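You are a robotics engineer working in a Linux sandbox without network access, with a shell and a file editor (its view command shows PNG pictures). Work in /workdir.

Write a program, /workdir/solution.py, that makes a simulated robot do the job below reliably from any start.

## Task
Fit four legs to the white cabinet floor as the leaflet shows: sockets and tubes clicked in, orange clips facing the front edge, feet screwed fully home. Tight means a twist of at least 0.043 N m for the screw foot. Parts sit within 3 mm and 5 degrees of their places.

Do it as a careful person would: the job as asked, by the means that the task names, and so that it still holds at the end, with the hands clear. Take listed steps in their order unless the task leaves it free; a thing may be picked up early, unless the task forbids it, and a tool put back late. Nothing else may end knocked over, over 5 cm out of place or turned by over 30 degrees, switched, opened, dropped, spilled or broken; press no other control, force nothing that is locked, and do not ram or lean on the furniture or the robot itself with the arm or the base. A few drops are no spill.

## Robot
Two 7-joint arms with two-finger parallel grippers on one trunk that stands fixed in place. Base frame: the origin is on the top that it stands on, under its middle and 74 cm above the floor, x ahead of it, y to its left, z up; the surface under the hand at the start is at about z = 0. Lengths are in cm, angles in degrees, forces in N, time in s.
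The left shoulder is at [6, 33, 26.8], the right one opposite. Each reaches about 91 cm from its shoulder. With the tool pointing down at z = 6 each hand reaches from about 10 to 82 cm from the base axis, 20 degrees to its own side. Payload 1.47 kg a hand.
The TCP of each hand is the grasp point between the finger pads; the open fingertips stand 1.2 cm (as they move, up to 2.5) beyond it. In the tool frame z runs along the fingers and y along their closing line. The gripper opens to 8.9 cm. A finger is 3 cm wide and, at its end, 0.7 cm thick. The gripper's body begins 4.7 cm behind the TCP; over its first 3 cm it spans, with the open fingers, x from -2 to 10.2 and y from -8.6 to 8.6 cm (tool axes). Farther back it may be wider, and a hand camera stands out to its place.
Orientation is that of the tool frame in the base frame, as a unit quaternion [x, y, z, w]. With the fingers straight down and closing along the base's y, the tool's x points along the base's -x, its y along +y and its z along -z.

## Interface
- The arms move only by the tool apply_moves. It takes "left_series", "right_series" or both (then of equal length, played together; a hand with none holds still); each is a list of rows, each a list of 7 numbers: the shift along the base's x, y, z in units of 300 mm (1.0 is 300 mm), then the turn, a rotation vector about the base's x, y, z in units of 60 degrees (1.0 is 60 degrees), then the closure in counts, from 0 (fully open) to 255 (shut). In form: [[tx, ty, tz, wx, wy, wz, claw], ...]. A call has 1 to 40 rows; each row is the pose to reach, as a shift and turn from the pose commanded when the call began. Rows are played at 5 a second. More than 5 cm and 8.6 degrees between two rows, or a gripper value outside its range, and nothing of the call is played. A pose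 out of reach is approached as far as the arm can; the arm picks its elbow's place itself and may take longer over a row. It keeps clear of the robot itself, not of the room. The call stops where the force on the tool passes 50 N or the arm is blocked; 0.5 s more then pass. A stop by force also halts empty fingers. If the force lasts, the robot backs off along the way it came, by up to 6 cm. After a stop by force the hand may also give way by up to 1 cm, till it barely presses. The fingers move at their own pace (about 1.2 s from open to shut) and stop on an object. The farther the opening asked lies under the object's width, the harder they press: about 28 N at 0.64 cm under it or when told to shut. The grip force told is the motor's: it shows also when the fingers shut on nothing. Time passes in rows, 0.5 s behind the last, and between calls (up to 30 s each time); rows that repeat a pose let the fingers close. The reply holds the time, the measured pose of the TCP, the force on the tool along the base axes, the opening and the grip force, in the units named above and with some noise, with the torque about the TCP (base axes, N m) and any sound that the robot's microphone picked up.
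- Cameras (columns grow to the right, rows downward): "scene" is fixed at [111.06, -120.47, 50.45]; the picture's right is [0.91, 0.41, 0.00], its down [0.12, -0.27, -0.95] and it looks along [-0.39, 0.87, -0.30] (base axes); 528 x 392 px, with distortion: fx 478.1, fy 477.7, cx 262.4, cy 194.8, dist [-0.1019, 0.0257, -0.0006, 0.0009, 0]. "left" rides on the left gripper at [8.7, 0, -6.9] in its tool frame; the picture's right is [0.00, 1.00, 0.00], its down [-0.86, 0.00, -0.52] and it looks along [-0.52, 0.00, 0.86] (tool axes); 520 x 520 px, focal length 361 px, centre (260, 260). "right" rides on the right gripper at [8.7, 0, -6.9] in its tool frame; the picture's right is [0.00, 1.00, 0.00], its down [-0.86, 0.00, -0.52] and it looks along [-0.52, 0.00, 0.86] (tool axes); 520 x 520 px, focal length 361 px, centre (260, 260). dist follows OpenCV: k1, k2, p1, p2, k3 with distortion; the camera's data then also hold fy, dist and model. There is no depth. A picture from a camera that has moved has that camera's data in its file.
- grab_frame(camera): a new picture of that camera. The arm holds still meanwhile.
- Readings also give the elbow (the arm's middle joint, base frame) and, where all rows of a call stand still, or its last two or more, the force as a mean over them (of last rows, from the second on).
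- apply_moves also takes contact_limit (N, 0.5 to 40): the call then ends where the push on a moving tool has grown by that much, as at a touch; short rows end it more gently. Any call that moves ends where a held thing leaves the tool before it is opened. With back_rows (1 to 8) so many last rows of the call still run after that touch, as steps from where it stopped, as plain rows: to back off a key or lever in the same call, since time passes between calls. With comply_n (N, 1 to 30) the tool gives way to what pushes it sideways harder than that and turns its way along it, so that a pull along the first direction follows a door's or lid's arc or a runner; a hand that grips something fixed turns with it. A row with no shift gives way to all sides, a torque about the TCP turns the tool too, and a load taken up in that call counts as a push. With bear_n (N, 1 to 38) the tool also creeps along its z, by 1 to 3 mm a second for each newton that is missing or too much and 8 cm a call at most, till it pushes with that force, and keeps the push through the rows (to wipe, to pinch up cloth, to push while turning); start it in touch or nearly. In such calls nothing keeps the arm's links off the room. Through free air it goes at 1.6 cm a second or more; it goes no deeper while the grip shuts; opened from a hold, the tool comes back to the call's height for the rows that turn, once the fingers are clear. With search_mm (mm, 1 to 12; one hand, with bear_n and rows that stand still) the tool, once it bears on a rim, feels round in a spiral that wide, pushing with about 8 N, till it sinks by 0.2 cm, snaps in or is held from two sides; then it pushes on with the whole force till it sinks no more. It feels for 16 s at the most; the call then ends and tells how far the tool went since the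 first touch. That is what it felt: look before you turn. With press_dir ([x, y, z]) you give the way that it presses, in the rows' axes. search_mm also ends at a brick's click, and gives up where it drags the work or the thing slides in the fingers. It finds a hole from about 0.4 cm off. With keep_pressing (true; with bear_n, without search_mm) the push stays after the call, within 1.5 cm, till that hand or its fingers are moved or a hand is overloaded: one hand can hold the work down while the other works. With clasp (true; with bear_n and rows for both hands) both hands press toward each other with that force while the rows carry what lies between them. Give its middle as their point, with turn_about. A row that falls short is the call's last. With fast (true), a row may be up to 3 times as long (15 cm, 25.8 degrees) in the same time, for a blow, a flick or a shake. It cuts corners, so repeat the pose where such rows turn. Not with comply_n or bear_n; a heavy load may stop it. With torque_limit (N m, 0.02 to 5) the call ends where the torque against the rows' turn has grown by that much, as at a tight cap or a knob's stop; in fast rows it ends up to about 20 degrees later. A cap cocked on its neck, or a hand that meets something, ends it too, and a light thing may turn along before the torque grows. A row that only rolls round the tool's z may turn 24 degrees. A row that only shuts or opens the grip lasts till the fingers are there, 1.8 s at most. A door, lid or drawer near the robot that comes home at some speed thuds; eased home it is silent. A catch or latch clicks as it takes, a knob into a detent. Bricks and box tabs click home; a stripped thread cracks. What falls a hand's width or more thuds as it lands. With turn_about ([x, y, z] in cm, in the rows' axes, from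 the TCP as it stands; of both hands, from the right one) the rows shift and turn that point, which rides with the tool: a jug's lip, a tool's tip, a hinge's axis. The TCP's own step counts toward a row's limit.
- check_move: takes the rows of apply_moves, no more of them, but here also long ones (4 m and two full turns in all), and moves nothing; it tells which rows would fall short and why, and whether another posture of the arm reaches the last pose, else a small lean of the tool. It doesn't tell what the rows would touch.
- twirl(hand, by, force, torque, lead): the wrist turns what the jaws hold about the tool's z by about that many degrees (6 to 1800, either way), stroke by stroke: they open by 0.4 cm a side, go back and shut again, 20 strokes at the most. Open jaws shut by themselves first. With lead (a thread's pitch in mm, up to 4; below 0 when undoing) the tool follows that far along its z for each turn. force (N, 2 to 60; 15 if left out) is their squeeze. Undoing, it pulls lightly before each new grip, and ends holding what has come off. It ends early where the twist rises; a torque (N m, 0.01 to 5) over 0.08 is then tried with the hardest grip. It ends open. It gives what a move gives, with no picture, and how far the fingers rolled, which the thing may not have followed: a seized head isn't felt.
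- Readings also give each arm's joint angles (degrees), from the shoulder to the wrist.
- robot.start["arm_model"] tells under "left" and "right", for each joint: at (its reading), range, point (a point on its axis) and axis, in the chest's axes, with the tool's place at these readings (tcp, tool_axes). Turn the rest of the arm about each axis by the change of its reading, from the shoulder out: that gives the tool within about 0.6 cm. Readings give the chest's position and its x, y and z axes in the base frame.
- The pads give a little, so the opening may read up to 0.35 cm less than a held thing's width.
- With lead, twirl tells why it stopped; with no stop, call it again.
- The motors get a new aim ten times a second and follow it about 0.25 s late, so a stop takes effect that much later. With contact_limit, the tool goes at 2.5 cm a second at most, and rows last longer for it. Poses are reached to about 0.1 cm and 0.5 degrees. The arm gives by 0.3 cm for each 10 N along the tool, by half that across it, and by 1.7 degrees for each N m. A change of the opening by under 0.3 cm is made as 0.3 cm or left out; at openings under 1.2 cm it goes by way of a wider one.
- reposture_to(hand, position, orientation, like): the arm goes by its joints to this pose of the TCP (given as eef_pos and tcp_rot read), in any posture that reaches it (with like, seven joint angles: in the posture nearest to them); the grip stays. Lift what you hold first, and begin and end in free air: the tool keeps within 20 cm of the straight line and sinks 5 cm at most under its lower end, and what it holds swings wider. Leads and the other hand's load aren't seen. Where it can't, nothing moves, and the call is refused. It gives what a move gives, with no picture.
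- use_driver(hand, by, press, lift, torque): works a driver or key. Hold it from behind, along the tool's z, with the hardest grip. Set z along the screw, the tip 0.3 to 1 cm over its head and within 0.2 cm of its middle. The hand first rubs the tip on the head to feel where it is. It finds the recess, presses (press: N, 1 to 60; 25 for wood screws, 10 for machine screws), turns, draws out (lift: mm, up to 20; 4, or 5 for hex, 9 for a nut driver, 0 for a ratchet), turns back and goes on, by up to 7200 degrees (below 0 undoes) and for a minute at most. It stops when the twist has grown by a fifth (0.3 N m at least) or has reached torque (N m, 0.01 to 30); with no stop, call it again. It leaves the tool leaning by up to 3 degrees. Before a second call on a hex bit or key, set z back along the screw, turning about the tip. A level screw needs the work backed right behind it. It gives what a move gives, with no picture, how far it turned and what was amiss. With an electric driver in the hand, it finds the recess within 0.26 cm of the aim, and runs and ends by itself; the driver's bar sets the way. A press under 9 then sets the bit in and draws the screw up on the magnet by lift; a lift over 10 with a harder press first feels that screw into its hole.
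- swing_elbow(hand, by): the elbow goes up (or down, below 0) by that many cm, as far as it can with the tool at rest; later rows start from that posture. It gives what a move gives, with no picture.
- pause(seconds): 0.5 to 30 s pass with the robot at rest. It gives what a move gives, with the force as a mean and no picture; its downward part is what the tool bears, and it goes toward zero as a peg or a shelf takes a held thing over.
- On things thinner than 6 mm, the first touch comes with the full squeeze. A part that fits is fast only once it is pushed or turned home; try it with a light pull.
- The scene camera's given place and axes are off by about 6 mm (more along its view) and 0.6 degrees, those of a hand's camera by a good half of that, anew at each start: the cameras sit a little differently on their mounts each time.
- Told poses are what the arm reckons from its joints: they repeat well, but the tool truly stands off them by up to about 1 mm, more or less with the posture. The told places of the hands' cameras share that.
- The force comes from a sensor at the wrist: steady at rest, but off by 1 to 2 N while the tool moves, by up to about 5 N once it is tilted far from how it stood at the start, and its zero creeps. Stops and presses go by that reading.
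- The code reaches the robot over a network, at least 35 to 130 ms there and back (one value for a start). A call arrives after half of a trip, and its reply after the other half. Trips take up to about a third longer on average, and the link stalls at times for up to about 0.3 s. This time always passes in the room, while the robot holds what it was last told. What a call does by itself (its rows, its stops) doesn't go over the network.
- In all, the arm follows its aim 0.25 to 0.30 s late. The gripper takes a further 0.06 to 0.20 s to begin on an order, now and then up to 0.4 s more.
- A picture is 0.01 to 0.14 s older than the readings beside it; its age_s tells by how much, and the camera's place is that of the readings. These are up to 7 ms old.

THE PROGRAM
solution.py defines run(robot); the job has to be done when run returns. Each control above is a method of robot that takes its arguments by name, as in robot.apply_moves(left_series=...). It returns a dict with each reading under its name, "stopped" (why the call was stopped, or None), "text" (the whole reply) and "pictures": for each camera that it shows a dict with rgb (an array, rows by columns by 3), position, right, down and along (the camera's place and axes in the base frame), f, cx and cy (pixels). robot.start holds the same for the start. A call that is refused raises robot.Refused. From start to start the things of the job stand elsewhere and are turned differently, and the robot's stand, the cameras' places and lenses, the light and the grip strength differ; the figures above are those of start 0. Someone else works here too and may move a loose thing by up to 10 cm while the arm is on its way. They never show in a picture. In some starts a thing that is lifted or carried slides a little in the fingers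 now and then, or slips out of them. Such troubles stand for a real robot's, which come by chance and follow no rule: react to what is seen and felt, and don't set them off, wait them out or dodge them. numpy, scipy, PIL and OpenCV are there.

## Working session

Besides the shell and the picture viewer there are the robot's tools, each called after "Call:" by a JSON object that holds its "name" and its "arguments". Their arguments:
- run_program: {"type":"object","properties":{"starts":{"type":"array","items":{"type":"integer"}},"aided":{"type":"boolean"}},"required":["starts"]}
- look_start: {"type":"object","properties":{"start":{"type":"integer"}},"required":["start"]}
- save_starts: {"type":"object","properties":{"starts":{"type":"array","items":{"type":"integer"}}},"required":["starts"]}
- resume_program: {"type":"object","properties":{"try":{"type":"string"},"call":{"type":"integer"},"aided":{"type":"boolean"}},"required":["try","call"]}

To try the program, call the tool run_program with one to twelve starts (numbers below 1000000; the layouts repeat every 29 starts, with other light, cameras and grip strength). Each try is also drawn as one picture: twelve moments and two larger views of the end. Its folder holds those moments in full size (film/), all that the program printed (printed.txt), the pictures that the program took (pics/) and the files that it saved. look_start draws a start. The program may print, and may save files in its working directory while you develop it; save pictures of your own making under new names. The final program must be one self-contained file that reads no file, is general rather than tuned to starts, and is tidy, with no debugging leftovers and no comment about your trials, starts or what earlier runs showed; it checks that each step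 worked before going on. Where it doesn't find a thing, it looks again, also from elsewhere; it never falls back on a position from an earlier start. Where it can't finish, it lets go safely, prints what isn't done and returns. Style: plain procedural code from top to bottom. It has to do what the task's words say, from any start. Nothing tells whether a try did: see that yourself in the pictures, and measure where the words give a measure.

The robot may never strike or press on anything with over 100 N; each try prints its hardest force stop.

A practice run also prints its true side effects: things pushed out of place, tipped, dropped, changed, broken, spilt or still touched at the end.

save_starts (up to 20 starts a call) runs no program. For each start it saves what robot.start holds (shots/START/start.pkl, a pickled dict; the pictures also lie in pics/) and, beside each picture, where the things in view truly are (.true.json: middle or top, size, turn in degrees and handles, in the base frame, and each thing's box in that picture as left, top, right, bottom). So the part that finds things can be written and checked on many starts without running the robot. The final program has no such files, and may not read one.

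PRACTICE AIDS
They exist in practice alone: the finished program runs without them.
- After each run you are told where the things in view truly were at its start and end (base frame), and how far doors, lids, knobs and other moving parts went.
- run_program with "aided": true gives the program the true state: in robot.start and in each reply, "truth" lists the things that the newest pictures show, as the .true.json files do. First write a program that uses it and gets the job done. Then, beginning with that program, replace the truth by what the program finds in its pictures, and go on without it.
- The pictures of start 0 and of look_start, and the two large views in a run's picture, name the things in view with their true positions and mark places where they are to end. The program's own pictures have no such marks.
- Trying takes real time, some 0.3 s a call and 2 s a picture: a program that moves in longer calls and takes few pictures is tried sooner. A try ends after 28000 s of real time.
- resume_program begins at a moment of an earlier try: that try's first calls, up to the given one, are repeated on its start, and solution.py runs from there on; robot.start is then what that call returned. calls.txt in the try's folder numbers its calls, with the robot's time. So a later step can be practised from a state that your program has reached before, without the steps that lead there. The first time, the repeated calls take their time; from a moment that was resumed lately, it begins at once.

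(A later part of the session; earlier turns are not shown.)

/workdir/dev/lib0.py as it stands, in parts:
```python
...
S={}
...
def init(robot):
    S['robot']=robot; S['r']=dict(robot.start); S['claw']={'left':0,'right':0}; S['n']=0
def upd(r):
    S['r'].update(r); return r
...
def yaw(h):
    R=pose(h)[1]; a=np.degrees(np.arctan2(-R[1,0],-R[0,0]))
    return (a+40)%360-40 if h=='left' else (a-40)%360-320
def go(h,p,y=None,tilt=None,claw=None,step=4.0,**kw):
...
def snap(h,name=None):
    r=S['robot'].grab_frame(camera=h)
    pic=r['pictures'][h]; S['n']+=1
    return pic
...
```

View /workdir/pics/m1.png

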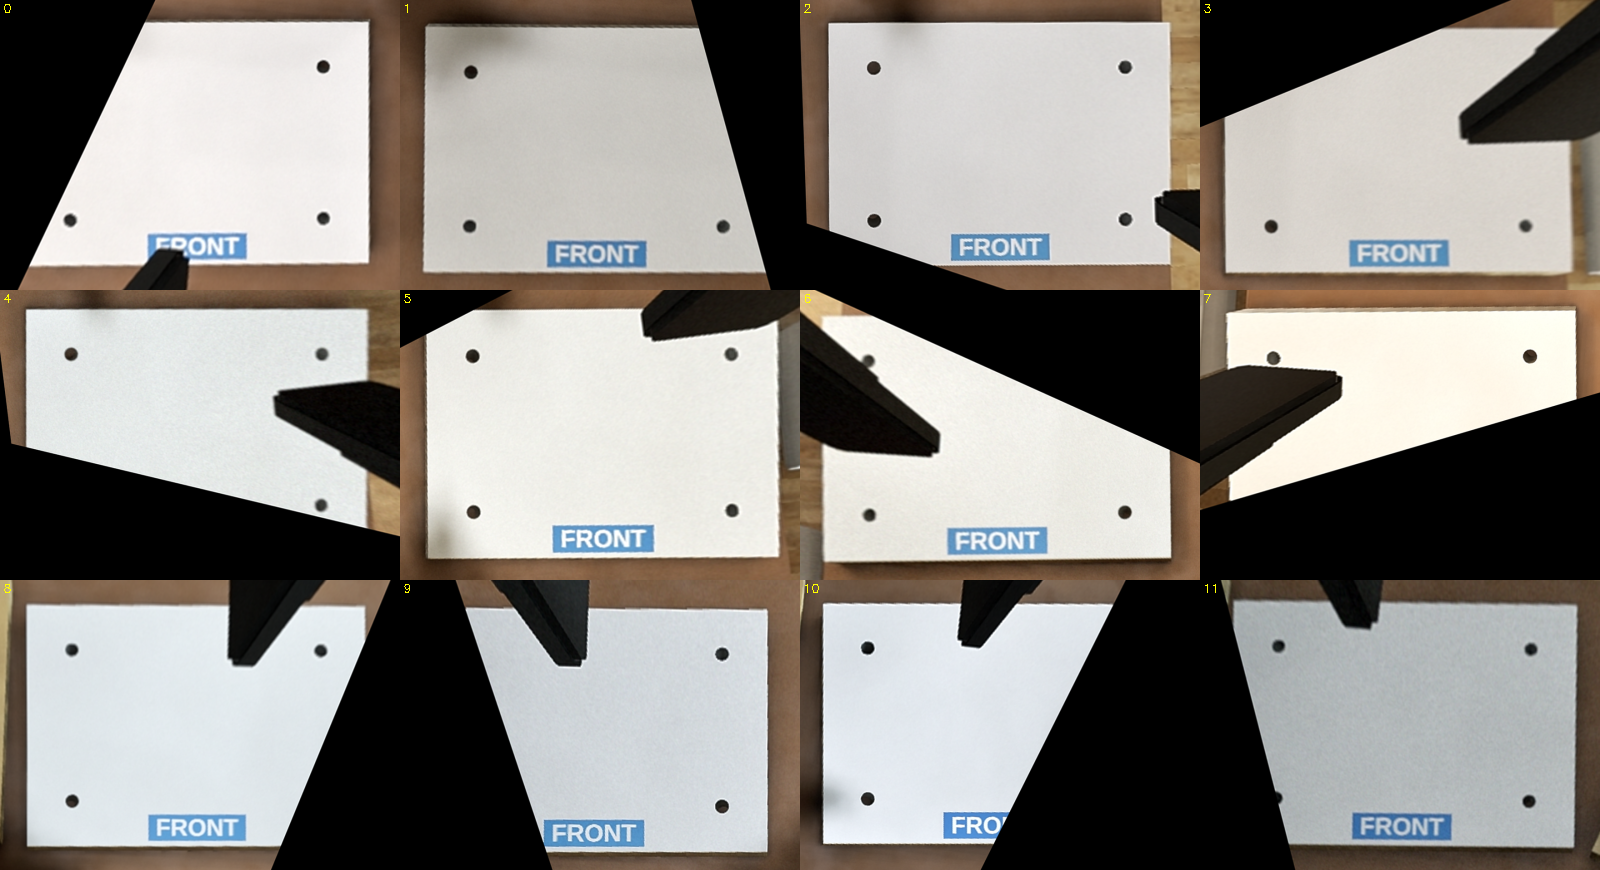

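View /workdir/pics/m2.png

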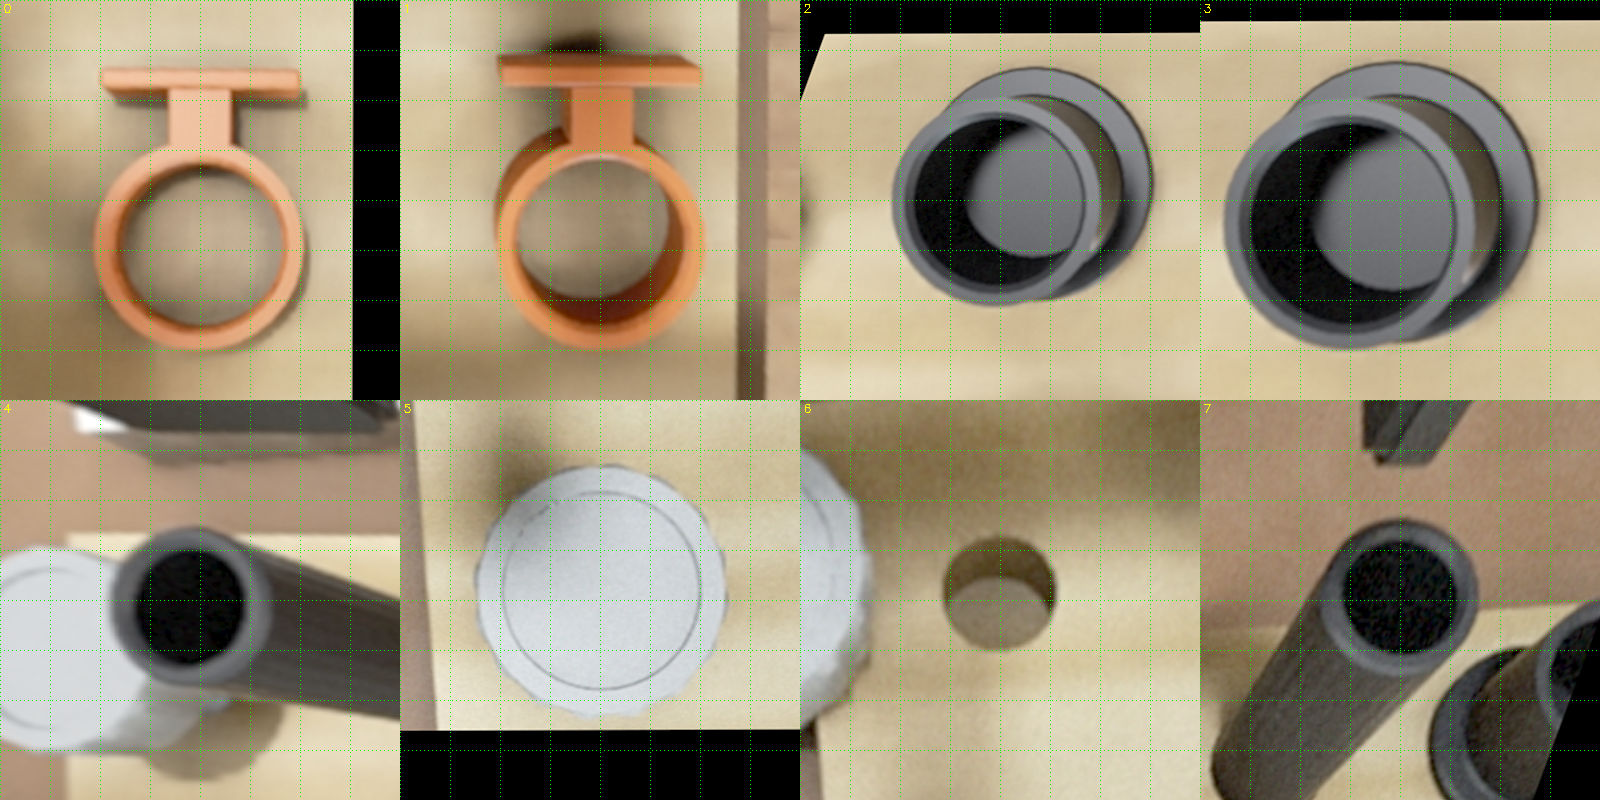

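```bash
cd /workdir; cat >> dev/lib0.py <<'E'
def cl(w): return float(np.clip(255*(1-w/8.9),0,255))
def grip(h,c):
    S['claw'][h]=c
    return upd(S['robot'].apply_moves(**{h+'_series':[[0]*6+[c]]}))
def rel(h,d,n=1,**kw):
    rows=[list(np.array(d)*k/n/30)+[0,0,0,S['claw'][h]] for k in range(1,n+1)]
    return upd(S['robot'].apply_moves(**{h+'_series':rows},**kw))
def extra(r):
    return [l for l in r['text'].split('\n') if not l.startswith(('left_','right_','chest','clock')) and 'joints allow' not in l]
def b2(h,r,tag=''):
    print(tag,'t',r['clock'],r[h+'_eef_pos'],'F',r[h+'_wrist_force'],'M',r[h+'_moment'],'o',r[h+'_opening'],r[h+'_finger_force'],r['stopped'],extra(r))
def tr(h,near):
    r=S['robot'].grab_frame(camera=h)
    T=r['truth']; T=T['things'] if isinstance(T,dict) else T
    print('  truth',[(t['name'],t['centre'],t.get('yaw'),t.get('tilt')) for t in T if np.hypot(t['centre'][0]-near[0],t['centre'][1]-near[1])<3 or 'panel' in t['name']])
E
cat > dev/ex2.py <<'E'
def run(robot):
    init(robot); h='right'
    go('left',[48,30,28],0)
    H=[65.66,-21.57]
    go(h,[63.4,-35.6,16],-180,claw=cl(6.2)); b2(h,S['r'])
    b2(h,go(h,[63.4,-35.6,5.4],-180,contact_limit=8)); snap(h)
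    b2(h,grip(h,255),'grip'); snap(h)
    b2(h,go(h,[63.4,-35.6,14],-180),'lift'); tr(h,[63.4,-35.6])
    b2(h,go(h,H+[14],-180)); b2(h,go(h,H+[6.8],-180)); tr(h,H)
    for i in range(14):
        r=rel(h,[0,0,-.15]); b2(h,r,'dn')
        if r[h+'_wrist_force'][2]>30: break
    tr(h,H)
    b2(h,rel(h,[0,0,0],8,bear_n=25,search_mm=5),'search'); tr(h,H)
    b2(h,grip(h,cl(6.2))); go(h,H+[16],-180); tr(h,H)
    go(h,[55.9,-35.5,16],-180,claw=cl(5.2))
    b2(h,go(h,[55.9,-35.5,8.4],-180,contact_limit=8)); snap(h)
    b2(h,grip(h,255),'grip')
    b2(h,go(h,[55.9,-35.5,18],-180),'lift'); tr(h,[55.9,-35.5])
    go(h,H+[18],-180);b2(h,go(h,H+[13.4],-180)); tr(h,H)
    for i in range(24):
        r=rel(h,[0,0,-.2]); b2(h,r,'dn')
        if r[h+'_wrist_force'][2]>30: break
    tr(h,H)
    b2(h,rel(h,[0,0,0],8,bear_n=25),'bear'); tr(h,H)
    b2(h,grip(h,cl(6.2))); go(h,H+[20],-180); tr(h,H)
E
cat dev/lib0.py dev/ex2.py > solution.py
```

```text
(no output)
```

Call:
{"name": "run_program", "arguments": {"starts": [0], "aided": true}}

```text
start 0: the program ran to its end; ended at 82 s after 70 calls; force stops 0; side effects: none; picture: runs/005_start0/film.png
truly, at the start (base frame, cm): cabinet floor panel middle [56.2, -8.2, 0.9], turned 94.0 degrees; toe kick clip middle [71.2, -39.3, 2.9], turned 180.0 degrees; toe kick clip middle [68.3, 23.8, 2.9], turned 4.0 degrees; leg socket middle [63.3, -44.4, 3.2], turned 90.0 degrees; leg tube middle [55.8, -44.3, 4.7], turned 90.0 degrees; screw foot middle [48.1, -44.3, 2.9], turned 90.0 degrees; leg socket middle [60.7, 19.5, 3.2], turned 94.0 degrees; leg tube middle [53.3, 19.0, 4.7], turned 94.0 degrees; screw foot middle [45.6, 18.4, 2.9], turned 94.0 degrees; leg socket middle [63.4, -35.6, 3.2], turned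 90.0 degrees; leg tube middle [55.9, -35.5, 4.7], turned 90.0 degrees; screw foot middle [48.2, -35.5, 2.9], turned 90.0 degrees; leg socket middle [60.1, 28.3, 3.2], turned 94.0 degrees; leg tube middle [52.6, 27.8, 4.7], turned 94.0 degrees; screw foot middle [40.0, 26.3, 2.5], turned -121.0 degrees; right leg board middle [56.4, 23.6, 1.1], turned 94.0 degrees
truly, at the end (base frame, cm): cabinet floor panel middle [56.1, -7.7, 0.9], turned 95.0 degrees; toe kick clip middle [71.2, -39.3, 2.9], turned 180.0 degrees; toe kick clip middle [68.3, 23.8, 2.9], turned 4.0 degrees; leg socket middle [63.3, -44.4, 3.2], turned 90.0 degrees; leg tube middle [55.8, -44.3, 4.7], turned 90.0 degrees; screw foot middle [48.1, -44.3, 2.9], turned 90.0 degrees; leg socket middle [60.7, 19.5, 3.2], turned 94.0 degrees; leg tube middle [53.3, 19.0, 4.7], turned 94.0 degrees; screw foot middle [45.6, 18.4, 2.9], turned 94.0 degrees; leg socket middle [65.6, -21.0, 2.8], turned 89.0 degrees; leg tube middle [65.6, -21.0, 6.7], turned 74.0 degrees; screw foot middle [48.2, -35.5, 2.9], turned 90.0 degrees; leg socket middle [60.1, 28.3, 3.2], turned 94.0 degrees; leg tube middle [52.6, 27.8, 4.7], turned 94.0 degrees; screw foot middle [40.0, 26.3, 2.5], turned -121.0 degrees; left leg board middle [59.4, -40.0, 1.1], turned 90.0 degrees
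68, -21.53, 12.98] F [-1.3, -0.1, 5.5] M [-0.05, 0.19, -0.01] o 3.2 27.8 None []
dn t 61.5 [65.71, -21.53, 12.97] F [-3.4, -0.4, 8.2] M [-0.1, 0.19, -0.04] o 3.2 28.0 None []
dn t 62.4 [65.7, -21.54, 12.97] F [-3.2, -0.1, 11.1] M [-0.12, 0.22, -0.04] o 3.2 27.6 None []
dn t 63.2 [65.75, -21.53, 12.97] F [-4.4, 0.3, 13.8] M [-0.19, 0.26, -0.05] o 3.2 27.7 None []
dn t 64.0 [65.87, -21.52, 12.96] F [-4.3, -0.2, 15.7] M [-0.16, 0.19, -0.04] o 3.2 27.9 None []
dn t 64.8 [65.96, -21.52, 12.92] F [-3.0, 0.3, 17.5] M [-0.25, 0.14, -0.03] o 3.2 28.0 None []
dn t 65.6 [66.01, -21.5, 12.89] F [-3.4, 0.4, 19.8] M [-0.31, 0.19, -0.03] o 3.2 28.0 None []
dn t 66.4 [66.06, -21.48, 12.82] F [-2.7, 0.1, 21.2] M [-0.21, 0.07, -0.01] o 3.2 27.8 None []
dn t 67.2 [66.16, -21.48, 12.7] F [-2.3, 0.7, 22.0] M [-0.27, 0.08, 0.0] o 3.2 27.7 None []
dn t 68.0 [66.21, -21.49, 12.58] F [-2.1, 0.4, 22.9] M [-0.32, 0.05, 0.0] o 3.2 27.7 None []
dn t 68.8 [66.2, -21.48, 12.5] F [-1.6, 0.9, 23.8] M [-0.36, 0.02, 0.02] o 3.2 27.7 None []
dn t 69.6 [66.2, -21.44, 12.35] F [-1.7, 0.7, 24.3] M [-0.35, 0.02, 0.04] o 3.2 28.1 None []
dn t 70.4 [66.26, -21.45, 12.24] F [-1.3, 0.6, 25.3] M [-0.33, 0.08, 0.03] o 3.2 27.9 None []
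dn t 71.2 [66.27, -21.44, 11.95] F [-1.7, 0.4, 24.8] M [-0.27, 0.03, 0.0] o 3.2 27.9 None []
dn t 72.0 [66.3, -21.43, 11.82] F [-1.0, 0.6, 25.1] M [-0.28, 0.1, 0.04] o 3.2 28.0 None []
dn t 72.8 [66.27, -21.44, 11.63] F [-0.5, 1.1, 25.7] M [-0.29, 0.04, 0.05] o 3.2 28.0 None []
dn t 73.6 [66.27, -21.45, 11.43] F [-0.6, 1.7, 25.3] M [-0.38, 0.03, 0.04] o 3.2 27.1 None []
dn t 74.4 [66.31, -21.46, 11.32] F [-1.3, 1.7, 26.6] M [-0.39, 0.05, 0.05] o 3.2 27.4 None []
dn t 75.2 [66.33, -21.46, 11.29] F [-2.2, 1.8, 30.0] M [-0.4, 0.18, 0.0] o 3.2 28.2 None []
dn t 76.0 [66.35, -21.46, 11.27] F [-4.0, 1.7, 33.1] M [-0.43, 0.25, -0.02] o 3.2 27.8 None []
  truth [('cabinet floor panel', [56.1, -7.7, 0.9], 95.0, 0), ('leg socket', [65.7, -21.1, 2.8], 89.0, 1), ('leg tube', [66.1, -21.4, 9.2], 86.0, 5)]
bear t 78.3 [66.33, -21.47, 11.28] F [0.4, 1.9, 24.0] M [-0.29, 0.0, 0.0] o 3.2 28.6 None []
  truth [('cabinet floor panel', [56.1, -7.7, 0.9], 95.0, 0), ('leg socket', [65.7, -21.1, 2.8], 89.0, 1), ('leg tube', [66.0, -21.4, 9.2], 86.0, 4)]
 t 80.7 [66.27, -21.51, 11.31] F [-0.2, 0.3, -0.3] M [-0.05, -0.04, -0.02] o 6.21 0.1 None []
  truth [('cabinet floor panel', [56.1, -7.7, 0.9], 95.0, 0), ('leg socket', [65.6, -21.0, 2.8], 89.0, 0), ('leg tube', [65.6, -21.0, 6.7], 74.0, 0)]
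```

```bash
cd /workdir; cat $(ls -d runs/* | tail -1)/printed.txt | cut -c1-330
```

```text
 t 7.6 [63.36, -35.63, 15.97] F [0.0, 0.3, -0.7] M [-0.05, 0.0, -0.01] o 6.21 0.2 None []
 t 12.4 [63.41, -35.58, 5.39] F [0.4, 0.0, -0.3] M [0.0, 0.06, 0.0] o 6.21 0.1 None []
grip t 14.7 [63.41, -35.58, 5.38] F [-0.1, 0.2, 0.1] M [-0.04, -0.02, 0.0] o 4.06 26.9 None []
lift t 15.9 [63.41, -35.52, 14.0] F [0.3, 0.6, -0.8] M [-0.08, 0.07, 0.01] o 4.06 27.0 None []
  truth [('cabinet floor panel', [56.2, -8.2, 0.9], 94.0, 0), ('leg socket', [63.4, -35.5, 11.9], 90.0, 1)]
 t 17.4 [65.7, -21.61, 14.04] F [0.1, -0.2, 0.0] M [0.01, -0.01, 0.0] o 4.06 26.8 None []
 t 18.4 [65.68, -21.6, 6.8] F [-0.1, -0.1, 0.3] M [0.01, -0.03, 0.0] o 4.06 26.7 None []
  truth [('cabinet floor panel', [56.2, -8.2, 0.9], 94.0, 0), ('leg socket', [65.6, -21.5, 4.6], 90.0, 0)]
dn t 19.2 [65.6, -21.55, 6.66] F [0.0, 0.5, -0.6] M [-0.08, 0.0, -0.01] o 4.06 27.0 None []
dn t 20.1 [65.65, -21.53, 6.41] F [-0.1, 0.2, -0.6] M [-0.03, -0.02, 0.0] o 4.06 27.2 None []
dn t 20.9 [65.62, -21.55, 6.32] F [0.0, 0.5, -0.9] M [-0.09, 0.0, 0.01] o 4.06 26.9 None []
dn t 21.7 [65.66, -21.55, 6.2] F [0.0, 0.6, -1.1] M [-0.1, 0.0, 0.0] o 4.06 27.1 None []
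dn t 22.5 [65.67, -21.59, 6.09] F [0.2, 0.1, 1.5] M [0.01, -0.17, -0.01] o 4.06 27.2 None []
dn t 23.3 [65.75, -21.64, 5.97] F [1.5, -0.4, 1.3] M [-0.14, -0.05, -0.01] o 4.06 27.5 None []
dn t 24.1 [65.74, -21.65, 5.95] F [2.2, -0.5, 2.1] M [-0.14, -0.12, 0.0] o 4.06 26.8 None []
dn t 24.9 [65.73, -21.64, 5.88] F [1.1, -1.0, 3.6] M [-0.09, -0.1, 0.0] o 4.06 27.6 None []
dn t 25.7 [65.74, -21.66, 5.81] F [0.7, -0.8, 4.9] M [-0.13, -0.03, -0.01] o 4.06 27.2 None []
dn t 26.5 [65.75, -21.68, 5.61] F [1.1, -1.0, 4.5] M [-0.09, -0.04, 0.0] o 4.06 27.1 None []
dn t 27.3 [65.75, -21.68, 5.56] F [-0.3, -1.0, 6.6] M [-0.09, 0.01, 0.0] o 4.06 27.1 None []
dn t 28.1 [65.74, -21.65, 5.53] F [-1.8, -0.9, 8.8] M [-0.13, 0.0, 0.01] o 4.06 26.8 None []
dn t 28.9 [65.75, -21.65, 5.49] F [-2.7, -1.1, 10.6] M [-0.12, 0.07, 0.0] o 4.06 27.5 None []
dn t 29.7 [65.76, -21.66, 5.45] F [-3.7, -1.1, 12.8] M [-0.13, 0.11, 0.01] o 4.06 27.8 None []
  truth [('cabinet floor panel', [56.2, -8.2, 0.9], 94.0, 0), ('leg socket', [65.7, -21.5, 3.3], 90.0, 0)]
search t 43.7 [65.72, -21.13, 4.76] F [0.4, -0.7, 0.3] M [-0.07, -0.02, -0.01] o 4.06 27.5 stopped in row 8 (right hand): it sank and bears again, or is held from two sides; the commanded pose is now the measured one ['the right tool went since the first touch: [-0.04, 0.52, -0.7]', 'heard: snap', 'stopped in row 8 (right hand):
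  truth [('cabinet floor panel', [56.1, -7.7, 0.9], 95.0, 0), ('leg socket', [65.6, -21.0, 2.8], 89.0, 0)]
 t 45.0 [65.72, -21.13, 4.75] F [0.0, 0.4, -0.6] M [-0.07, 0.0, 0.0] o 6.21 0.0 None []
  truth [('cabinet floor panel', [56.1, -7.7, 0.9], 95.0, 0), ('leg socket', [65.6, -21.0, 2.8], 89.0, 0)]
 t 52.0 [55.87, -35.48, 8.39] F [-0.3, 0.1, -0.2] M [-0.02, -0.05, 0.0] o 5.18 0.0 None []
grip t 53.4 [55.88, -35.47, 8.4] F [0.0, 0.1, -0.3] M [-0.03, 0.0, 0.0] o 3.2 27.8 None []
lift t 54.6 [55.9, -35.51, 18.0] F [-0.2, 0.0, -1.3] M [0.0, -0.03, -0.01] o 3.2 27.9 None []
  truth [('cabinet floor panel', [56.1, -7.7, 0.9], 95.0, 0), ('leg tube', [55.9, -35.4, 14.3], 90.0, 1)]
 t 57.5 [65.64, -21.5, 13.43] F [0.2, 0.1, -0.4] M [-0.03, 0.02, 0.01] o 3.2 27.2 None []
  truth [('cabinet floor panel', [56.1, -7.7, 0.9], 95.0, 0), ('leg socket', [65.6, -21.0, 2.8], 89.0, 0), ('leg tube', [65.6, -21.4, 9.7], 90.0, 1)]
dn t 58.3 [65.64, -21.52, 13.17] F [-0.2, 0.0, -0.5] M [-0.01, -0.03, 0.0] o 3.2 27.7 None []
dn t 59.1 [65.66, -21.53, 12.99] F [0.2, -0.2, -0.4] M [0.03, 0.03, 0.0] o 3.2 27.8 None []
dn t 59.9 [65.66, -21.53, 12.98] F [-0.3, -0.1, 2.0] M [-0.01, 0.09, 0.0] o 3.2 27.9 None []
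dn t 60.8 [65.68, -21.53, 12.98] F [-1.3, -0.1, 5.5] M [-0.05, 0.19, -0.01] o 3.2 27.8 None []
dn t 61.5 [65.71, -21.53, 12.97] F [-3.4, -0.4, 8.2] M [-0.1, 0.19, -0.04] o 3.2 28.0 None []
dn t 62.4 [65.7, -21.54, 12.97] F [-3.2, -0.1, 11.1] M [-0.12, 0.22, -0.04] o 3.2 27.6 None []
dn t 63.2 [65.75, -21.53, 12.97] F [-4.4, 0.3, 13.8] M [-0.19, 0.26, -0.05] o 3.2 27.7 None []
dn t 64.0 [65.87, -21.52, 12.96] F [-4.3, -0.2, 15.7] M [-0.16, 0.19, -0.04] o 3.2 27.9 None []
dn t 64.8 [65.96, -21.52, 12.92] F [-3.0, 0.3, 17.5] M [-0.25, 0.14, -0.03] o 3.2 28.0 None []
dn t 65.6 [66.01, -21.5, 12.89] F [-3.4, 0.4, 19.8] M [-0.31, 0.19, -0.03] o 3.2 28.0 None []
dn t 66.4 [66.06, -21.48, 12.82] F [-2.7, 0.1, 21.2] M [-0.21, 0.07, -0.01] o 3.2 27.8 None []
dn t 67.2 [66.16, -21.48, 12.7] F [-2.3, 0.7, 22.0] M [-0.27, 0.08, 0.0] o 3.2 27.7 None []
dn t 68.0 [66.21, -21.49, 12.58] F [-2.1, 0.4, 22.9] M [-0.32, 0.05, 0.0] o 3.2 27.7 None []
dn t 68.8 [66.2, -21.48, 12.5] F [-1.6, 0.9, 23.8] M [-0.36, 0.02, 0.02] o 3.2 27.7 None []
dn t 69.6 [66.2, -21.44, 12.35] F [-1.7, 0.7, 24.3] M [-0.35, 0.02, 0.04] o 3.2 28.1 None []
dn t 70.4 [66.26, -21.45, 12.24] F [-1.3, 0.6, 25.3] M [-0.33, 0.08, 0.03] o 3.2 27.9 None []
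dn t 71.2 [66.27, -21.44, 11.95] F [-1.7, 0.4, 24.8] M [-0.27, 0.03, 0.0] o 3.2 27.9 None []
dn t 72.0 [66.3, -21.43, 11.82] F [-1.0, 0.6, 25.1] M [-0.28, 0.1, 0.04] o 3.2 28.0 None []
dn t 72.8 [66.27, -21.44, 11.63] F [-0.5, 1.1, 25.7] M [-0.29, 0.04, 0.05] o 3.2 28.0 None []
dn t 73.6 [66.27, -21.45, 11.43] F [-0.6, 1.7, 25.3] M [-0.38, 0.03, 0.04] o 3.2 27.1 None []
dn t 74.4 [66.31, -21.46, 11.32] F [-1.3, 1.7, 26.6] M [-0.39, 0.05, 0.05] o 3.2 27.4 None []
dn t 75.2 [66.33, -21.46, 11.29] F [-2.2, 1.8, 30.0] M [-0.4, 0.18, 0.0] o 3.2 28.2 None []
dn t 76.0 [66.35, -21.46, 11.27] F [-4.0, 1.7, 33.1] M [-0.43, 0.25, -0.02] o 3.2 27.8 None []
  truth [('cabinet floor panel', [56.1, -7.7, 0.9], 95.0, 0), ('leg socket', [65.7, -21.1, 2.8], 89.0, 1), ('leg tube', [66.1, -21.4, 9.2], 86.0, 5)]
bear t 78.3 [66.33, -21.47, 11.28] F [0.4, 1.9, 24.0] M [-0.29, 0.0, 0.0] o 3.2 28.6 None []
  truth [('cabinet floor panel', [56.1, -7.7, 0.9], 95.0, 0), ('leg socket', [65.7, -21.1, 2.8], 89.0, 1), ('leg tube', [66.0, -21.4, 9.2], 86.0, 4)]
 t 80.7 [66.27, -21.51, 11.31] F [-0.2, 0.3, -0.3] M [-0.05, -0.04, -0.02] o 6.21 0.1 None []
  truth [('cabinet floor panel', [56.1, -7.7, 0.9], 95.0, 0), ('leg socket', [65.6, -21.0, 2.8], 89.0, 0), ('leg tube', [65.6, -21.0, 6.7], 74.0, 0)]
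```

```bash
cd /workdir; cat > dev/ex3.py <<'E'
def run(robot):
    init(robot); h='right'
    upd(robot.pause(seconds=.5)); S['claw'][h]=cl(5.2)
    H=[65.62,-21.05]
    go(h,H+[16],-180); b2(h,go(h,H+[10.4],-180)); b2(h,grip(h,255))
    for i in range(12):
        r=rel(h,[0,0,-.1]); b2(h,r,'dn')
        if r[h+'_wrist_force'][2]>26: break
    tr(h,H)
    for i in range(12):
        r=rel(h,[0,0,.12]); b2(h,r,'up')
        if r[h+'_wrist_force'][2]<-4: break
    tr(h,H)
    b2(h,grip(h,cl(6.2))); go(h,H+[20],-180); tr(h,H)
    C=[71.2,-40.05]
    go(h,C+[16],-90,claw=cl(6.0)); snap(h)
    b2(h,go(h,C+[5.0],-90,contact_limit=6)); snap(h)
    b2(h,grip(h,255),'grip'); snap(h)
    b2(h,go(h,C+[16],-90),'lift'); tr(h,C)
    go(h,H+[16],-175); b2(h,go(h,H+[14.2],-175)); tr(h,H)
    for i in range(20):
        r=rel(h,[0,0,-.4]); b2(h,r,'dn')
        if r[h+'_wrist_force'][2]>15: break
    tr(h,H)
    b2(h,grip(h,cl(6.2))); go(h,H+[20],-175); tr(h,H)
    F=[48.2,-35.5]
    go(h,F+[16],-90,claw=cl(7.0)); snap(h)
    b2(h,go(h,F+[5.8],-90,contact_limit=6)); snap(h)
    b2(h,grip(h,255),'grip'); snap(h)
    b2(h,go(h,F+[18],-90),'lift'); tr(h,F)
    go(h,H+[18],-160); b2(h,go(h,H+[16.5],-160)); tr(h,H)
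    for i in range(14):
        r=rel(h,[0,0,-.3]); b2(h,r,'dn')
        if r[h+'_wrist_force'][2]>5: break
    tr(h,H)
E
cat dev/lib0.py dev/ex3.py > solution.py
```

```text
(no output)
```

Call:
{"name": "resume_program", "arguments": {"try": "runs/005_start0", "call": 70, "aided": true}}

```text
start 0: the program ran to its end; ended at 166 s after 89 calls; force stops 0; side effects: lg foot2 is still touched; picture: runs/006_start0/film.png
truly, at the start (base frame, cm): cabinet floor panel middle [56.2, -8.2, 0.9], turned 94.0 degrees; toe kick clip middle [71.2, -39.3, 2.9], turned 180.0 degrees; toe kick clip middle [68.3, 23.8, 2.9], turned 4.0 degrees; leg socket middle [63.3, -44.4, 3.2], turned 90.0 degrees; leg tube middle [55.8, -44.3, 4.7], turned 90.0 degrees; screw foot middle [48.1, -44.3, 2.9], turned 90.0 degrees; leg socket middle [60.7, 19.5, 3.2], turned 94.0 degrees; leg tube middle [53.3, 19.0, 4.7], turned 94.0 degrees; screw foot middle [45.6, 18.4, 2.9], turned 94.0 degrees; leg socket middle [63.4, -35.6, 3.2], turned 90.0 degrees; leg tube middle [55.9, -35.5, 4.7], turned 90.0 degrees; screw foot middle [48.2, -35.5, 2.9], turned 90.0 degrees; leg socket middle [60.1, 28.3, 3.2], turned 94.0 degrees; leg tube middle [52.6, 27.8, 4.7], turned 94.0 degrees; screw foot middle [40.0, 26.3, 2.5], turned -121.0 degrees; right leg board middle [56.4, 23.6, 1.1], turned 94.0 degrees
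truly, at the end (base frame, cm): cabinet floor panel middle [56.1, -7.7, 0.9], turned 95.0 degrees; toe kick clip middle [66.4, -20.9, 5.7], turned 96.0 degrees; toe kick clip middle [68.3, 23.8, 2.9], turned 4.0 degrees; leg socket middle [63.3, -44.4, 3.2], turned 90.0 degrees; leg tube middle [55.8, -44.3, 4.7], turned 90.0 degrees; screw foot middle [48.1, -44.3, 2.9], turned 90.0 degrees; leg socket middle [60.7, 19.5, 3.2], turned 94.0 degrees; leg tube middle [53.3, 19.0, 4.7], turned 94.0 degrees; screw foot middle [45.6, 18.4, 2.9], turned 94.0 degrees; leg socket middle [65.6, -21.0, 2.8], turned 89.0 degrees; leg tube middle [65.7, -21.0, 6.7], turned 75.0 degrees; screw foot middle [65.7, -21.0, 11.1], turned 20.0 degrees; leg socket middle [60.1, 28.3, 3.2], turned 94.0 degrees; leg tube middle [52.6, 27.8, 4.7], turned 94.0 degrees; screw foot middle [40.0, 26.3, 2.5], turned -121.0 degrees; left leg board middle [59.3, -40.0, 1.1], turned 90.0 degrees
 t 139.5 [65.74, -21.02, 7.79] F [-7.9, -1.6, 17.4] M [-0.04, 0.12, 0.0] o 4.06 27.6 None []
  truth [('cabinet floor panel', [56.1, -7.7, 0.9], 95.0, 0), ('toe kick clip', [66.5, -20.8, 5.7], 95.0, 0), ('leg socket', [65.7, -21.0, 2.8], 89.0, 0), ('leg tube', [65.8, -20.9, 6.7], 74.0, 2)]
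 t 141.4 [65.71, -21.05, 7.79] F [-0.2, -0.4, -0.2] M [0.06, -0.03, 0.0] o 6.21 0.0 None []
  truth [('cabinet floor panel', [56.1, -7.7, 0.9], 95.0, 0), ('toe kick clip', [66.5, -20.9, 5.7], 96.0, 0), ('leg socket', [65.6, -21.0, 2.8], 89.0, 0), ('leg tube', [65.7, -21.0, 6.7], 75.0, 0)]
 t 150.4 [48.11, -35.53, 5.73] F [0.0, -0.4, 0.0] M [0.05, 0.01, 0.01] o 7.01 0.0 None []
grip t 152.6 [48.11, -35.52, 5.77] F [-0.2, 0.2, 0.0] M [-0.04, -0.02, 0.0] o 5.12 27.3 None []
lift t 154.2 [48.26, -35.54, 18.04] F [-0.1, 0.3, -0.6] M [-0.04, -0.03, 0.0] o 5.12 27.3 None []
  truth [('cabinet floor panel', [56.1, -7.7, 0.9], 95.0, 0), ('screw foot', [48.3, -35.5, 15.1], 90.0, 0)]
 t 157.8 [65.63, -21.12, 16.64] F [-0.1, -0.1, -0.1] M [0.0, -0.02, 0.0] o 5.12 27.1 None []
  truth [('cabinet floor panel', [56.1, -7.7, 0.9], 95.0, 0), ('toe kick clip', [66.5, -20.9, 5.7], 96.0, 0), ('leg socket', [65.6, -21.0, 2.8], 89.0, 0), ('leg tube', [65.7, -21.0, 6.7], 75.0, 0), ('screw foot', [65.6, -21.0, 13.7], 20.0, 0)]
dn t 158.6 [65.62, -21.1, 16.26] F [0.0, 0.1, -0.3] M [-0.02, 0.01, 0.0] o 5.12 26.9 None []
dn t 159.4 [65.62, -21.11, 15.94] F [-0.1, 0.5, -0.7] M [-0.07, -0.02, 0.01] o 5.12 27.5 None []
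dn t 160.2 [65.65, -21.11, 15.62] F [0.0, 0.5, -0.5] M [-0.08, -0.01, 0.0] o 5.12 27.5 None []
dn t 161.0 [65.62, -21.11, 15.35] F [0.0, 0.0, -0.2] M [-0.01, 0.0, 0.01] o 5.12 27.2 None []
dn t 161.8 [65.64, -21.11, 15.01] F [-0.3, 0.1, -0.5] M [-0.03, -0.04, 0.0] o 5.12 27.3 None []
dn t 162.6 [65.61, -21.12, 14.78] F [-0.1, 0.0, -0.3] M [0.0, -0.02, 0.01] o 5.12 27.0 None []
dn t 163.4 [65.63, -21.12, 14.47] F [0.5, -0.1, -0.7] M [0.01, 0.07, 0.0] o 5.12 27.0 None []
dn t 164.2 [65.63, -21.11, 14.14] F [0.1, 0.7, -1.2] M [-0.11, 0.01, 0.0] o 5.12 26.8 None []
dn t 165.1 [65.65, -21.13, 14.05] F [0.1, 0.8, 2.2] M [-0.15, 0.06, 0.0] o 5.12 26.9 None []
dn t 165.8 [65.73, -21.07, 14.04] F [-1.7, -0.3, 7.3] M [-0.18, 0.17, 0.0] o 5.12 27.3 None []
  truth [('cabinet floor panel', [56.1, -7.7, 0.9], 95.0, 0), ('toe kick clip', [66.4, -20.9, 5.7], 96.0, 0), ('leg socket', [65.6, -21.0, 2.8], 89.0, 0), ('leg tube', [65.7, -21.0, 6.7], 75.0, 0), ('screw foot', [65.7, -21.0, 11.1], 20.0, 0)]
```

```bash
cd /workdir; cat $(ls -d runs/* | tail -1)/printed.txt | cut -c1-300 | head -50
```

```text
 t 85.6 [65.66, -21.09, 10.48] F [0.9, 0.5, 0.1] M [-0.05, 0.12, 0.0] o 5.18 0.1 None []
 t 87.2 [65.65, -21.06, 10.45] F [-0.2, 0.3, -0.5] M [-0.06, -0.06, 0.0] o 3.07 27.9 None []
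dn t 88.0 [65.66, -21.06, 10.45] F [-0.3, 0.2, 1.0] M [-0.04, 0.02, 0.01] o 3.07 27.7 None []
dn t 88.8 [65.68, -21.06, 10.44] F [-0.9, 0.2, 2.9] M [-0.04, 0.06, 0.01] o 3.07 28.1 None []
dn t 89.6 [65.7, -21.06, 10.44] F [-1.4, 0.1, 4.5] M [-0.04, 0.13, 0.01] o 3.07 28.0 None []
dn t 90.4 [65.72, -21.08, 10.43] F [-2.5, 0.0, 6.2] M [-0.05, 0.16, 0.0] o 3.07 28.1 None []
dn t 91.2 [65.71, -21.09, 10.43] F [-2.3, 0.0, 7.2] M [0.01, 0.09, 0.0] o 3.07 27.8 None []
dn t 92.0 [65.76, -21.09, 10.42] F [-3.6, 0.0, 9.6] M [-0.08, 0.26, 0.0] o 3.07 28.2 None []
dn t 92.8 [65.75, -21.09, 10.42] F [-2.9, -0.7, 10.3] M [-0.07, 0.2, -0.01] o 3.07 27.8 None []
dn t 93.6 [65.8, -21.09, 10.41] F [-3.5, 0.1, 12.1] M [-0.06, 0.25, -0.01] o 3.07 27.8 None []
dn t 94.4 [65.83, -21.08, 10.4] F [-3.8, -0.6, 13.2] M [-0.1, 0.23, -0.01] o 3.07 27.5 None []
dn t 95.2 [65.85, -21.08, 10.39] F [-4.6, -1.0, 14.9] M [-0.08, 0.27, -0.02] o 3.07 28.4 None []
dn t 96.0 [65.85, -21.09, 10.38] F [-4.1, -0.4, 15.9] M [-0.11, 0.23, -0.01] o 3.07 27.5 None []
dn t 96.8 [65.85, -21.09, 10.38] F [-4.4, -0.2, 15.7] M [-0.14, 0.18, -0.01] o 3.07 28.1 None []
  truth [('cabinet floor panel', [56.1, -7.7, 0.9], 95.0, 0), ('leg socket', [65.7, -21.0, 2.8], 89.0, 0), ('leg tube', [65.8, -21.0, 6.7], 75.0, 1)]
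up t 97.7 [65.85, -21.09, 10.38] F [-4.1, -0.7, 16.0] M [-0.07, 0.22, -0.01] o 3.07 28.3 None []
up t 98.5 [65.84, -21.09, 10.38] F [-2.8, -0.1, 12.7] M [-0.1, 0.11, -0.01] o 3.07 27.4 None []
up t 99.3 [65.85, -21.09, 10.39] F [-3.5, -0.5, 11.8] M [-0.11, 0.14, -0.02] o 3.07 27.8 None []
up t 100.1 [65.83, -21.09, 10.4] F [-1.2, -0.4, 9.7] M [-0.02, 0.08, -0.01] o 3.07 27.8 None []
up t 100.9 [65.84, -21.08, 10.4] F [-1.8, -0.7, 8.7] M [-0.03, 0.02, -0.01] o 3.07 27.9 None []
up t 101.7 [65.81, -21.09, 10.4] F [-0.2, -0.2, 6.6] M [-0.02, -0.07, -0.01] o 3.07 28.0 None []
up t 102.5 [65.82, -21.08, 10.4] F [-0.5, -0.4, 5.4] M [-0.04, -0.11, -0.01] o 3.07 28.1 None []
up t 103.3 [65.79, -21.06, 10.41] F [0.5, -0.1, 2.9] M [-0.06, -0.13, -0.01] o 3.07 28.3 None []
up t 104.1 [65.75, -21.09, 10.42] F [0.7, 0.3, 1.8] M [0.01, -0.16, 0.0] o 3.07 28.0 None []
up t 104.9 [65.7, -21.09, 10.43] F [2.6, 0.1, 0.6] M [-0.04, -0.27, -0.01] o 3.07 27.7 None []
up t 105.7 [65.73, -21.1, 10.46] F [2.2, 0.3, -0.8] M [-0.02, -0.2, -0.01] o 3.07 27.9 None []
up t 106.5 [65.7, -21.06, 10.65] F [1.3, -0.6, -1.1] M [-0.09, -0.19, 0.0] o 3.07 27.6 None []
  truth [('cabinet floor panel', [56.1, -7.7, 0.9], 95.0, 0), ('leg socket', [65.6, -21.0, 2.8], 89.0, 0), ('leg tube', [65.6, -21.0, 6.9], 75.0, 1)]
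 t 108.0 [65.66, -21.09, 10.65] F [-0.3, 0.5, -0.3] M [-0.08, -0.04, -0.01] o 6.21 0.1 None []
  truth [('cabinet floor panel', [56.1, -7.7, 0.9], 95.0, 0), ('leg socket', [65.6, -21.0, 2.8], 89.0, 0), ('leg tube', [65.7, -21.1, 6.7], 74.0, 0)]
 t 117.4 [71.19, -40.09, 4.99] F [-0.2, -0.1, -0.3] M [0.02, -0.05, -0.01] o 5.92 0.0 None []
grip t 118.8 [71.2, -40.13, 5.02] F [-0.1, 0.1, 0.1] M [-0.02, -0.05, -0.01] o 4.06 27.9 None []
lift t 120.2 [71.17, -40.02, 16.0] F [0.2, 0.4, -0.5] M [-0.08, 0.02, -0.02] o 4.06 28.2 None []
  truth [('cabinet floor panel', [56.1, -7.7, 0.9], 95.0, 0), ('toe kick clip', [71.2, -39.1, 13.9], -179.0, 0)]
 t 124.1 [65.62, -21.0, 14.28] F [-0.2, -0.3, -0.3] M [0.04, -0.03, 0.0] o 4.06 28.0 None []
  truth [('cabinet floor panel', [56.1, -7.7, 0.9], 95.0, 0), ('toe kick clip', [66.4, -20.8, 12.2], 95.0, 0), ('leg socket', [65.6, -21.0, 2.8], 89.0, 0), ('leg tube', [65.7, -21.1, 6.7], 74.0, 0)]
dn t 125.0 [65.65, -21.01, 13.82] F [-0.2, 0.1, -0.6] M [-0.02, -0.03, -0.01] o 4.06 28.2 None []
dn t 125.8 [65.67, -21.06, 13.59] F [0.1, -0.2, 2.1] M [-0.09, 0.07, 0.0] o 4.06 28.0 None []
dn t 126.6 [65.75, -21.09, 13.53] F [-1.1, -0.6, 6.8] M [-0.17, 0.08, -0.01] o 4.06 28.5 None []
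dn t 127.4 [65.65, -21.06, 12.71] F [-0.1, 0.2, 0.0] M [-0.04, -0.01, 0.0] o 4.06 28.2 None []
dn t 128.2 [65.62, -21.05, 12.23] F [-0.1, 0.3, -0.3] M [-0.05, -0.01, -0.01] o 4.06 28.2 None []
dn t 129.0 [65.64, -21.06, 11.84] F [-0.1, 0.4, -0.3] M [-0.07, -0.01, 0.0] o 4.06 28.2 None []
dn t 129.8 [65.63, -20.98, 11.43] F [0.4, -0.3, -0.4] M [0.03, 0.06, 0.0] o 4.06 28.4 None []
dn t 130.6 [65.64, -20.99, 11.04] F [-0.3, -0.1, -0.2] M [0.0, -0.04, 0.0] o 4.06 27.5 None []
dn t 131.4 [65.65, -20.98, 10.63] F [0.0, 0.2, -0.1] M [-0.04, 0.0, -0.01] o 4.06 27.7 None []
dn t 132.2 [65.65, -20.96, 10.29] F [0.2, 0.4, 0.2] M [-0.07, 0.03, 0.0] o 4.06 28.1 None []
dn t 133.0 [65.66, -20.95, 9.87] F [-0.3, 0.2, -0.9] M [-0.04, -0.05, 0.0] o 4.06 27.7 None []
dn t 133.8 [65.54, -20.99, 9.42] F [-0.3, -0.4, -0.6] M [0.05, -0.04, 0.0] o 4.06 28.1 None []
dn t 134.6 [65.6, -20.99, 9.02] F [-0.2, 0.2, -0.5] M [-0.04, -0.04, 0.0] o 4.06 28.0 None []
dn t 135.4 [65.62, -20.97, 8.73] F [-0.1, -0.5, -0.7] M [0.05, -0.02, 0.0] o 4.06 28.3 None []
```

```bash
cd /workdir; sed -n 68,78p runs/006_start0/calls.txt; cat > dev/ex4.py <<'E'
def run(robot):
    init(robot); h='right'
    upd(robot.pause(seconds=.5)); S['claw'][h]=cl(5.2)
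    H=[65.62,-21.03]
    go(h,H+[16],-180); b2(h,go(h,H+[10.0],-180)); b2(h,grip(h,255))
    for F in (8,12,15,18,21,24):
        r=rel(h,[0,0,0],8,bear_n=F,comply_n=1); b2(h,r,'bear%d'%F)
        if 'heard' in r['text']: break
    tr(h,H)
    upd(robot.pause(seconds=.5)); b2(h,S['r'])
    for i in range(8):
        r=rel(h,[0,0,.12]); b2(h,r,'up')
        if r[h+'_wrist_force'][2]<-4: break
    tr(h,H)
    b2(h,grip(h,cl(6.2))); go(h,H+[20],-180); tr(h,H)
    F=[48.2,-35.5]
    go(h,F+[16],-90,claw=cl(7.0))
    b2(h,go(h,F+[5.8],-90))
    b2(h,grip(h,255),'grip')
    b2(h,go(h,F+[18],-90),'lift'); tr(h,F)
    go(h,H+[18],-160); b2(h,go(h,H+[17.5],-160)); tr(h,H)
    b2(h,go(h,H+[13],-160,step=.3,contact_limit=3)); tr(h,H)
    for i in range(6):
        r=upd(robot.twirl(hand=h,by=360,lead=3,torque=0.07)); b2(h,r,'twirl'); print(yaw(h)); tr(h,H)
E
cat dev/lib0.py dev/ex4.py > solution.py
```

```text
68 80.7 s apply_moves
69 82.1 s apply_moves
70 82.1 s grab_frame
71 83.2 s pause
72 84.5 s apply_moves
73 85.6 s apply_moves
74 87.2 s apply_moves
75 88.0 s apply_moves
76 88.8 s apply_moves
77 89.6 s apply_moves
78 90.4 s apply_moves
```

Call:
{"name": "resume_program", "arguments": {"try": "runs/005_start0", "call": 70, "aided": true}}

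```text
start 0: the program ran to its end; ended at 154 s after 44 calls; force stops 0; side effects: lg foot2 is still touched; picture: runs/007_start0/film.png
truly, at the start (base frame, cm): cabinet floor panel middle [56.2, -8.2, 0.9], turned 94.0 degrees; toe kick clip middle [71.2, -39.3, 2.9], turned 180.0 degrees; toe kick clip middle [68.3, 23.8, 2.9], turned 4.0 degrees; leg socket middle [63.3, -44.4, 3.2], turned 90.0 degrees; leg tube middle [55.8, -44.3, 4.7], turned 90.0 degrees; screw foot middle [48.1, -44.3, 2.9], turned 90.0 degrees; leg socket middle [60.7, 19.5, 3.2], turned 94.0 degrees; leg tube middle [53.3, 19.0, 4.7], turned 94.0 degrees; screw foot middle [45.6, 18.4, 2.9], turned 94.0 degrees; leg socket middle [63.4, -35.6, 3.2], turned 90.0 degrees; leg tube middle [55.9, -35.5, 4.7], turned 90.0 degrees; screw foot middle [48.2, -35.5, 2.9], turned 90.0 degrees; leg socket middle [60.1, 28.3, 3.2], turned 94.0 degrees; leg tube middle [52.6, 27.8, 4.7], turned 94.0 degrees; screw foot middle [40.0, 26.3, 2.5], turned -121.0 degrees; right leg board middle [56.4, 23.6, 1.1], turned 94.0 degrees
truly, at the end (base frame, cm): cabinet floor panel middle [55.9, -7.8, 0.9], turned 94.0 degrees; toe kick clip middle [71.2, -39.3, 2.9], turned 180.0 degrees; toe kick clip middle [68.3, 23.8, 2.9], turned 4.0 degrees; leg socket middle [63.3, -44.4, 3.2], turned 90.0 degrees; leg tube middle [55.8, -44.3, 4.7], turned 90.0 degrees; screw foot middle [48.1, -44.3, 2.9], turned 90.0 degrees; leg socket middle [60.7, 19.5, 3.2], turned 94.0 degrees; leg tube middle [53.3, 19.0, 4.7], turned 94.0 degrees; screw foot middle [45.6, 18.4, 2.9], turned 94.0 degrees; leg socket middle [65.5, -21.1, 2.8], turned 88.0 degrees; leg tube middle [65.5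, -21.0, 6.6], turned 74.0 degrees; screw foot middle [65.5, -21.0, 11.0], turned -168.0 degrees; leg socket middle [60.1, 28.3, 3.2], turned 94.0 degrees; leg tube middle [52.6, 27.8, 4.7], turned 94.0 degrees; screw foot middle [40.0, 26.3, 2.5], turned -121.0 degrees; left leg board middle [59.4, -40.0, 1.1], turned 90.0 degrees
, 0.5, 1.2] M [-0.01, -0.05, 0.01] o 0.0 22.8 the grip shut on nothing ['fingers rolled: 190.0', 'strokes: 2', 'stopped: the grip shut on nothing']
-170.01609328675502
  truth [('cabinet floor panel', [55.9, -7.8, 0.9], 94.0, 0), ('leg socket', [65.5, -21.1, 2.8], 88.0, 1), ('leg tube', [65.5, -21.0, 6.6], 74.0, 1), ('screw foot', [65.5, -21.0, 11.0], -168.0, 0)]
twirl t 145.7 [65.6, -21.07, 15.91] F [-0.3, 0.3, 1.1] M [-0.02, -0.05, 0.01] o 0.0 22.9 the jaws are shut, and hold nothing ['fingers rolled: 0.0', 'strokes: 0', 'stopped: the jaws are shut, and hold nothing']
-170.01609328675502
  truth [('cabinet floor panel', [55.9, -7.8, 0.9], 94.0, 0), ('leg socket', [65.5, -21.1, 2.8], 88.0, 1), ('leg tube', [65.5, -21.0, 6.6], 74.0, 0), ('screw foot', [65.5, -21.0, 11.0], -168.0, 0)]
twirl t 147.9 [65.6, -21.07, 15.91] F [0.0, 0.2, 0.9] M [-0.02, -0.02, 0.01] o 0.0 23.0 the jaws are shut, and hold nothing ['fingers rolled: 0.0', 'strokes: 0', 'stopped: the jaws are shut, and hold nothing']
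-170.01609328675502
  truth [('cabinet floor panel', [55.9, -7.8, 0.9], 94.0, 0), ('leg socket', [65.5, -21.1, 2.8], 88.0, 0), ('leg tube', [65.5, -21.0, 6.6], 74.0, 0), ('screw foot', [65.5, -21.0, 11.0], -168.0, 0)]
twirl t 150.0 [65.6, -21.07, 15.91] F [0.1, 0.0, 1.1] M [0.0, 0.0, 0.01] o 0.0 22.9 the jaws are shut, and hold nothing ['fingers rolled: 0.0', 'strokes: 0', 'stopped: the jaws are shut, and hold nothing']
-170.01609328675502
  truth [('cabinet floor panel', [55.9, -7.8, 0.9], 94.0, 0), ('leg socket', [65.5, -21.1, 2.8], 88.0, 0), ('leg tube', [65.5, -21.0, 6.6], 74.0, 0), ('screw foot', [65.5, -21.0, 11.0], -168.0, 0)]
twirl t 152.2 [65.6, -21.07, 15.91] F [0.0, 0.0, 1.1] M [0.0, -0.01, 0.0] o 0.0 22.4 the jaws are shut, and hold nothing ['fingers rolled: 0.0', 'strokes: 0', 'stopped: the jaws are shut, and hold nothing']
-170.01609328675502
  truth [('cabinet floor panel', [55.9, -7.8, 0.9], 94.0, 0), ('leg socket', [65.5, -21.1, 2.8], 88.0, 0), ('leg tube', [65.5, -21.0, 6.6], 74.0, 0), ('screw foot', [65.5, -21.0, 11.0], -168.0, 0)]
twirl t 154.4 [65.6, -21.07, 15.91] F [0.1, -0.1, 1.2] M [0.01, -0.01, 0.01] o 0.0 22.8 the jaws are shut, and hold nothing ['fingers rolled: 0.0', 'strokes: 0', 'stopped: the jaws are shut, and hold nothing']
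-170.01609328675502
  truth [('cabinet floor panel', [55.9, -7.8, 0.9], 94.0, 0), ('leg socket', [65.5, -21.1, 2.8], 88.0, 0), ('leg tube', [65.5, -21.0, 6.6], 74.0, 0), ('screw foot', [65.5, -21.0, 11.0], -168.0, 0)]
```

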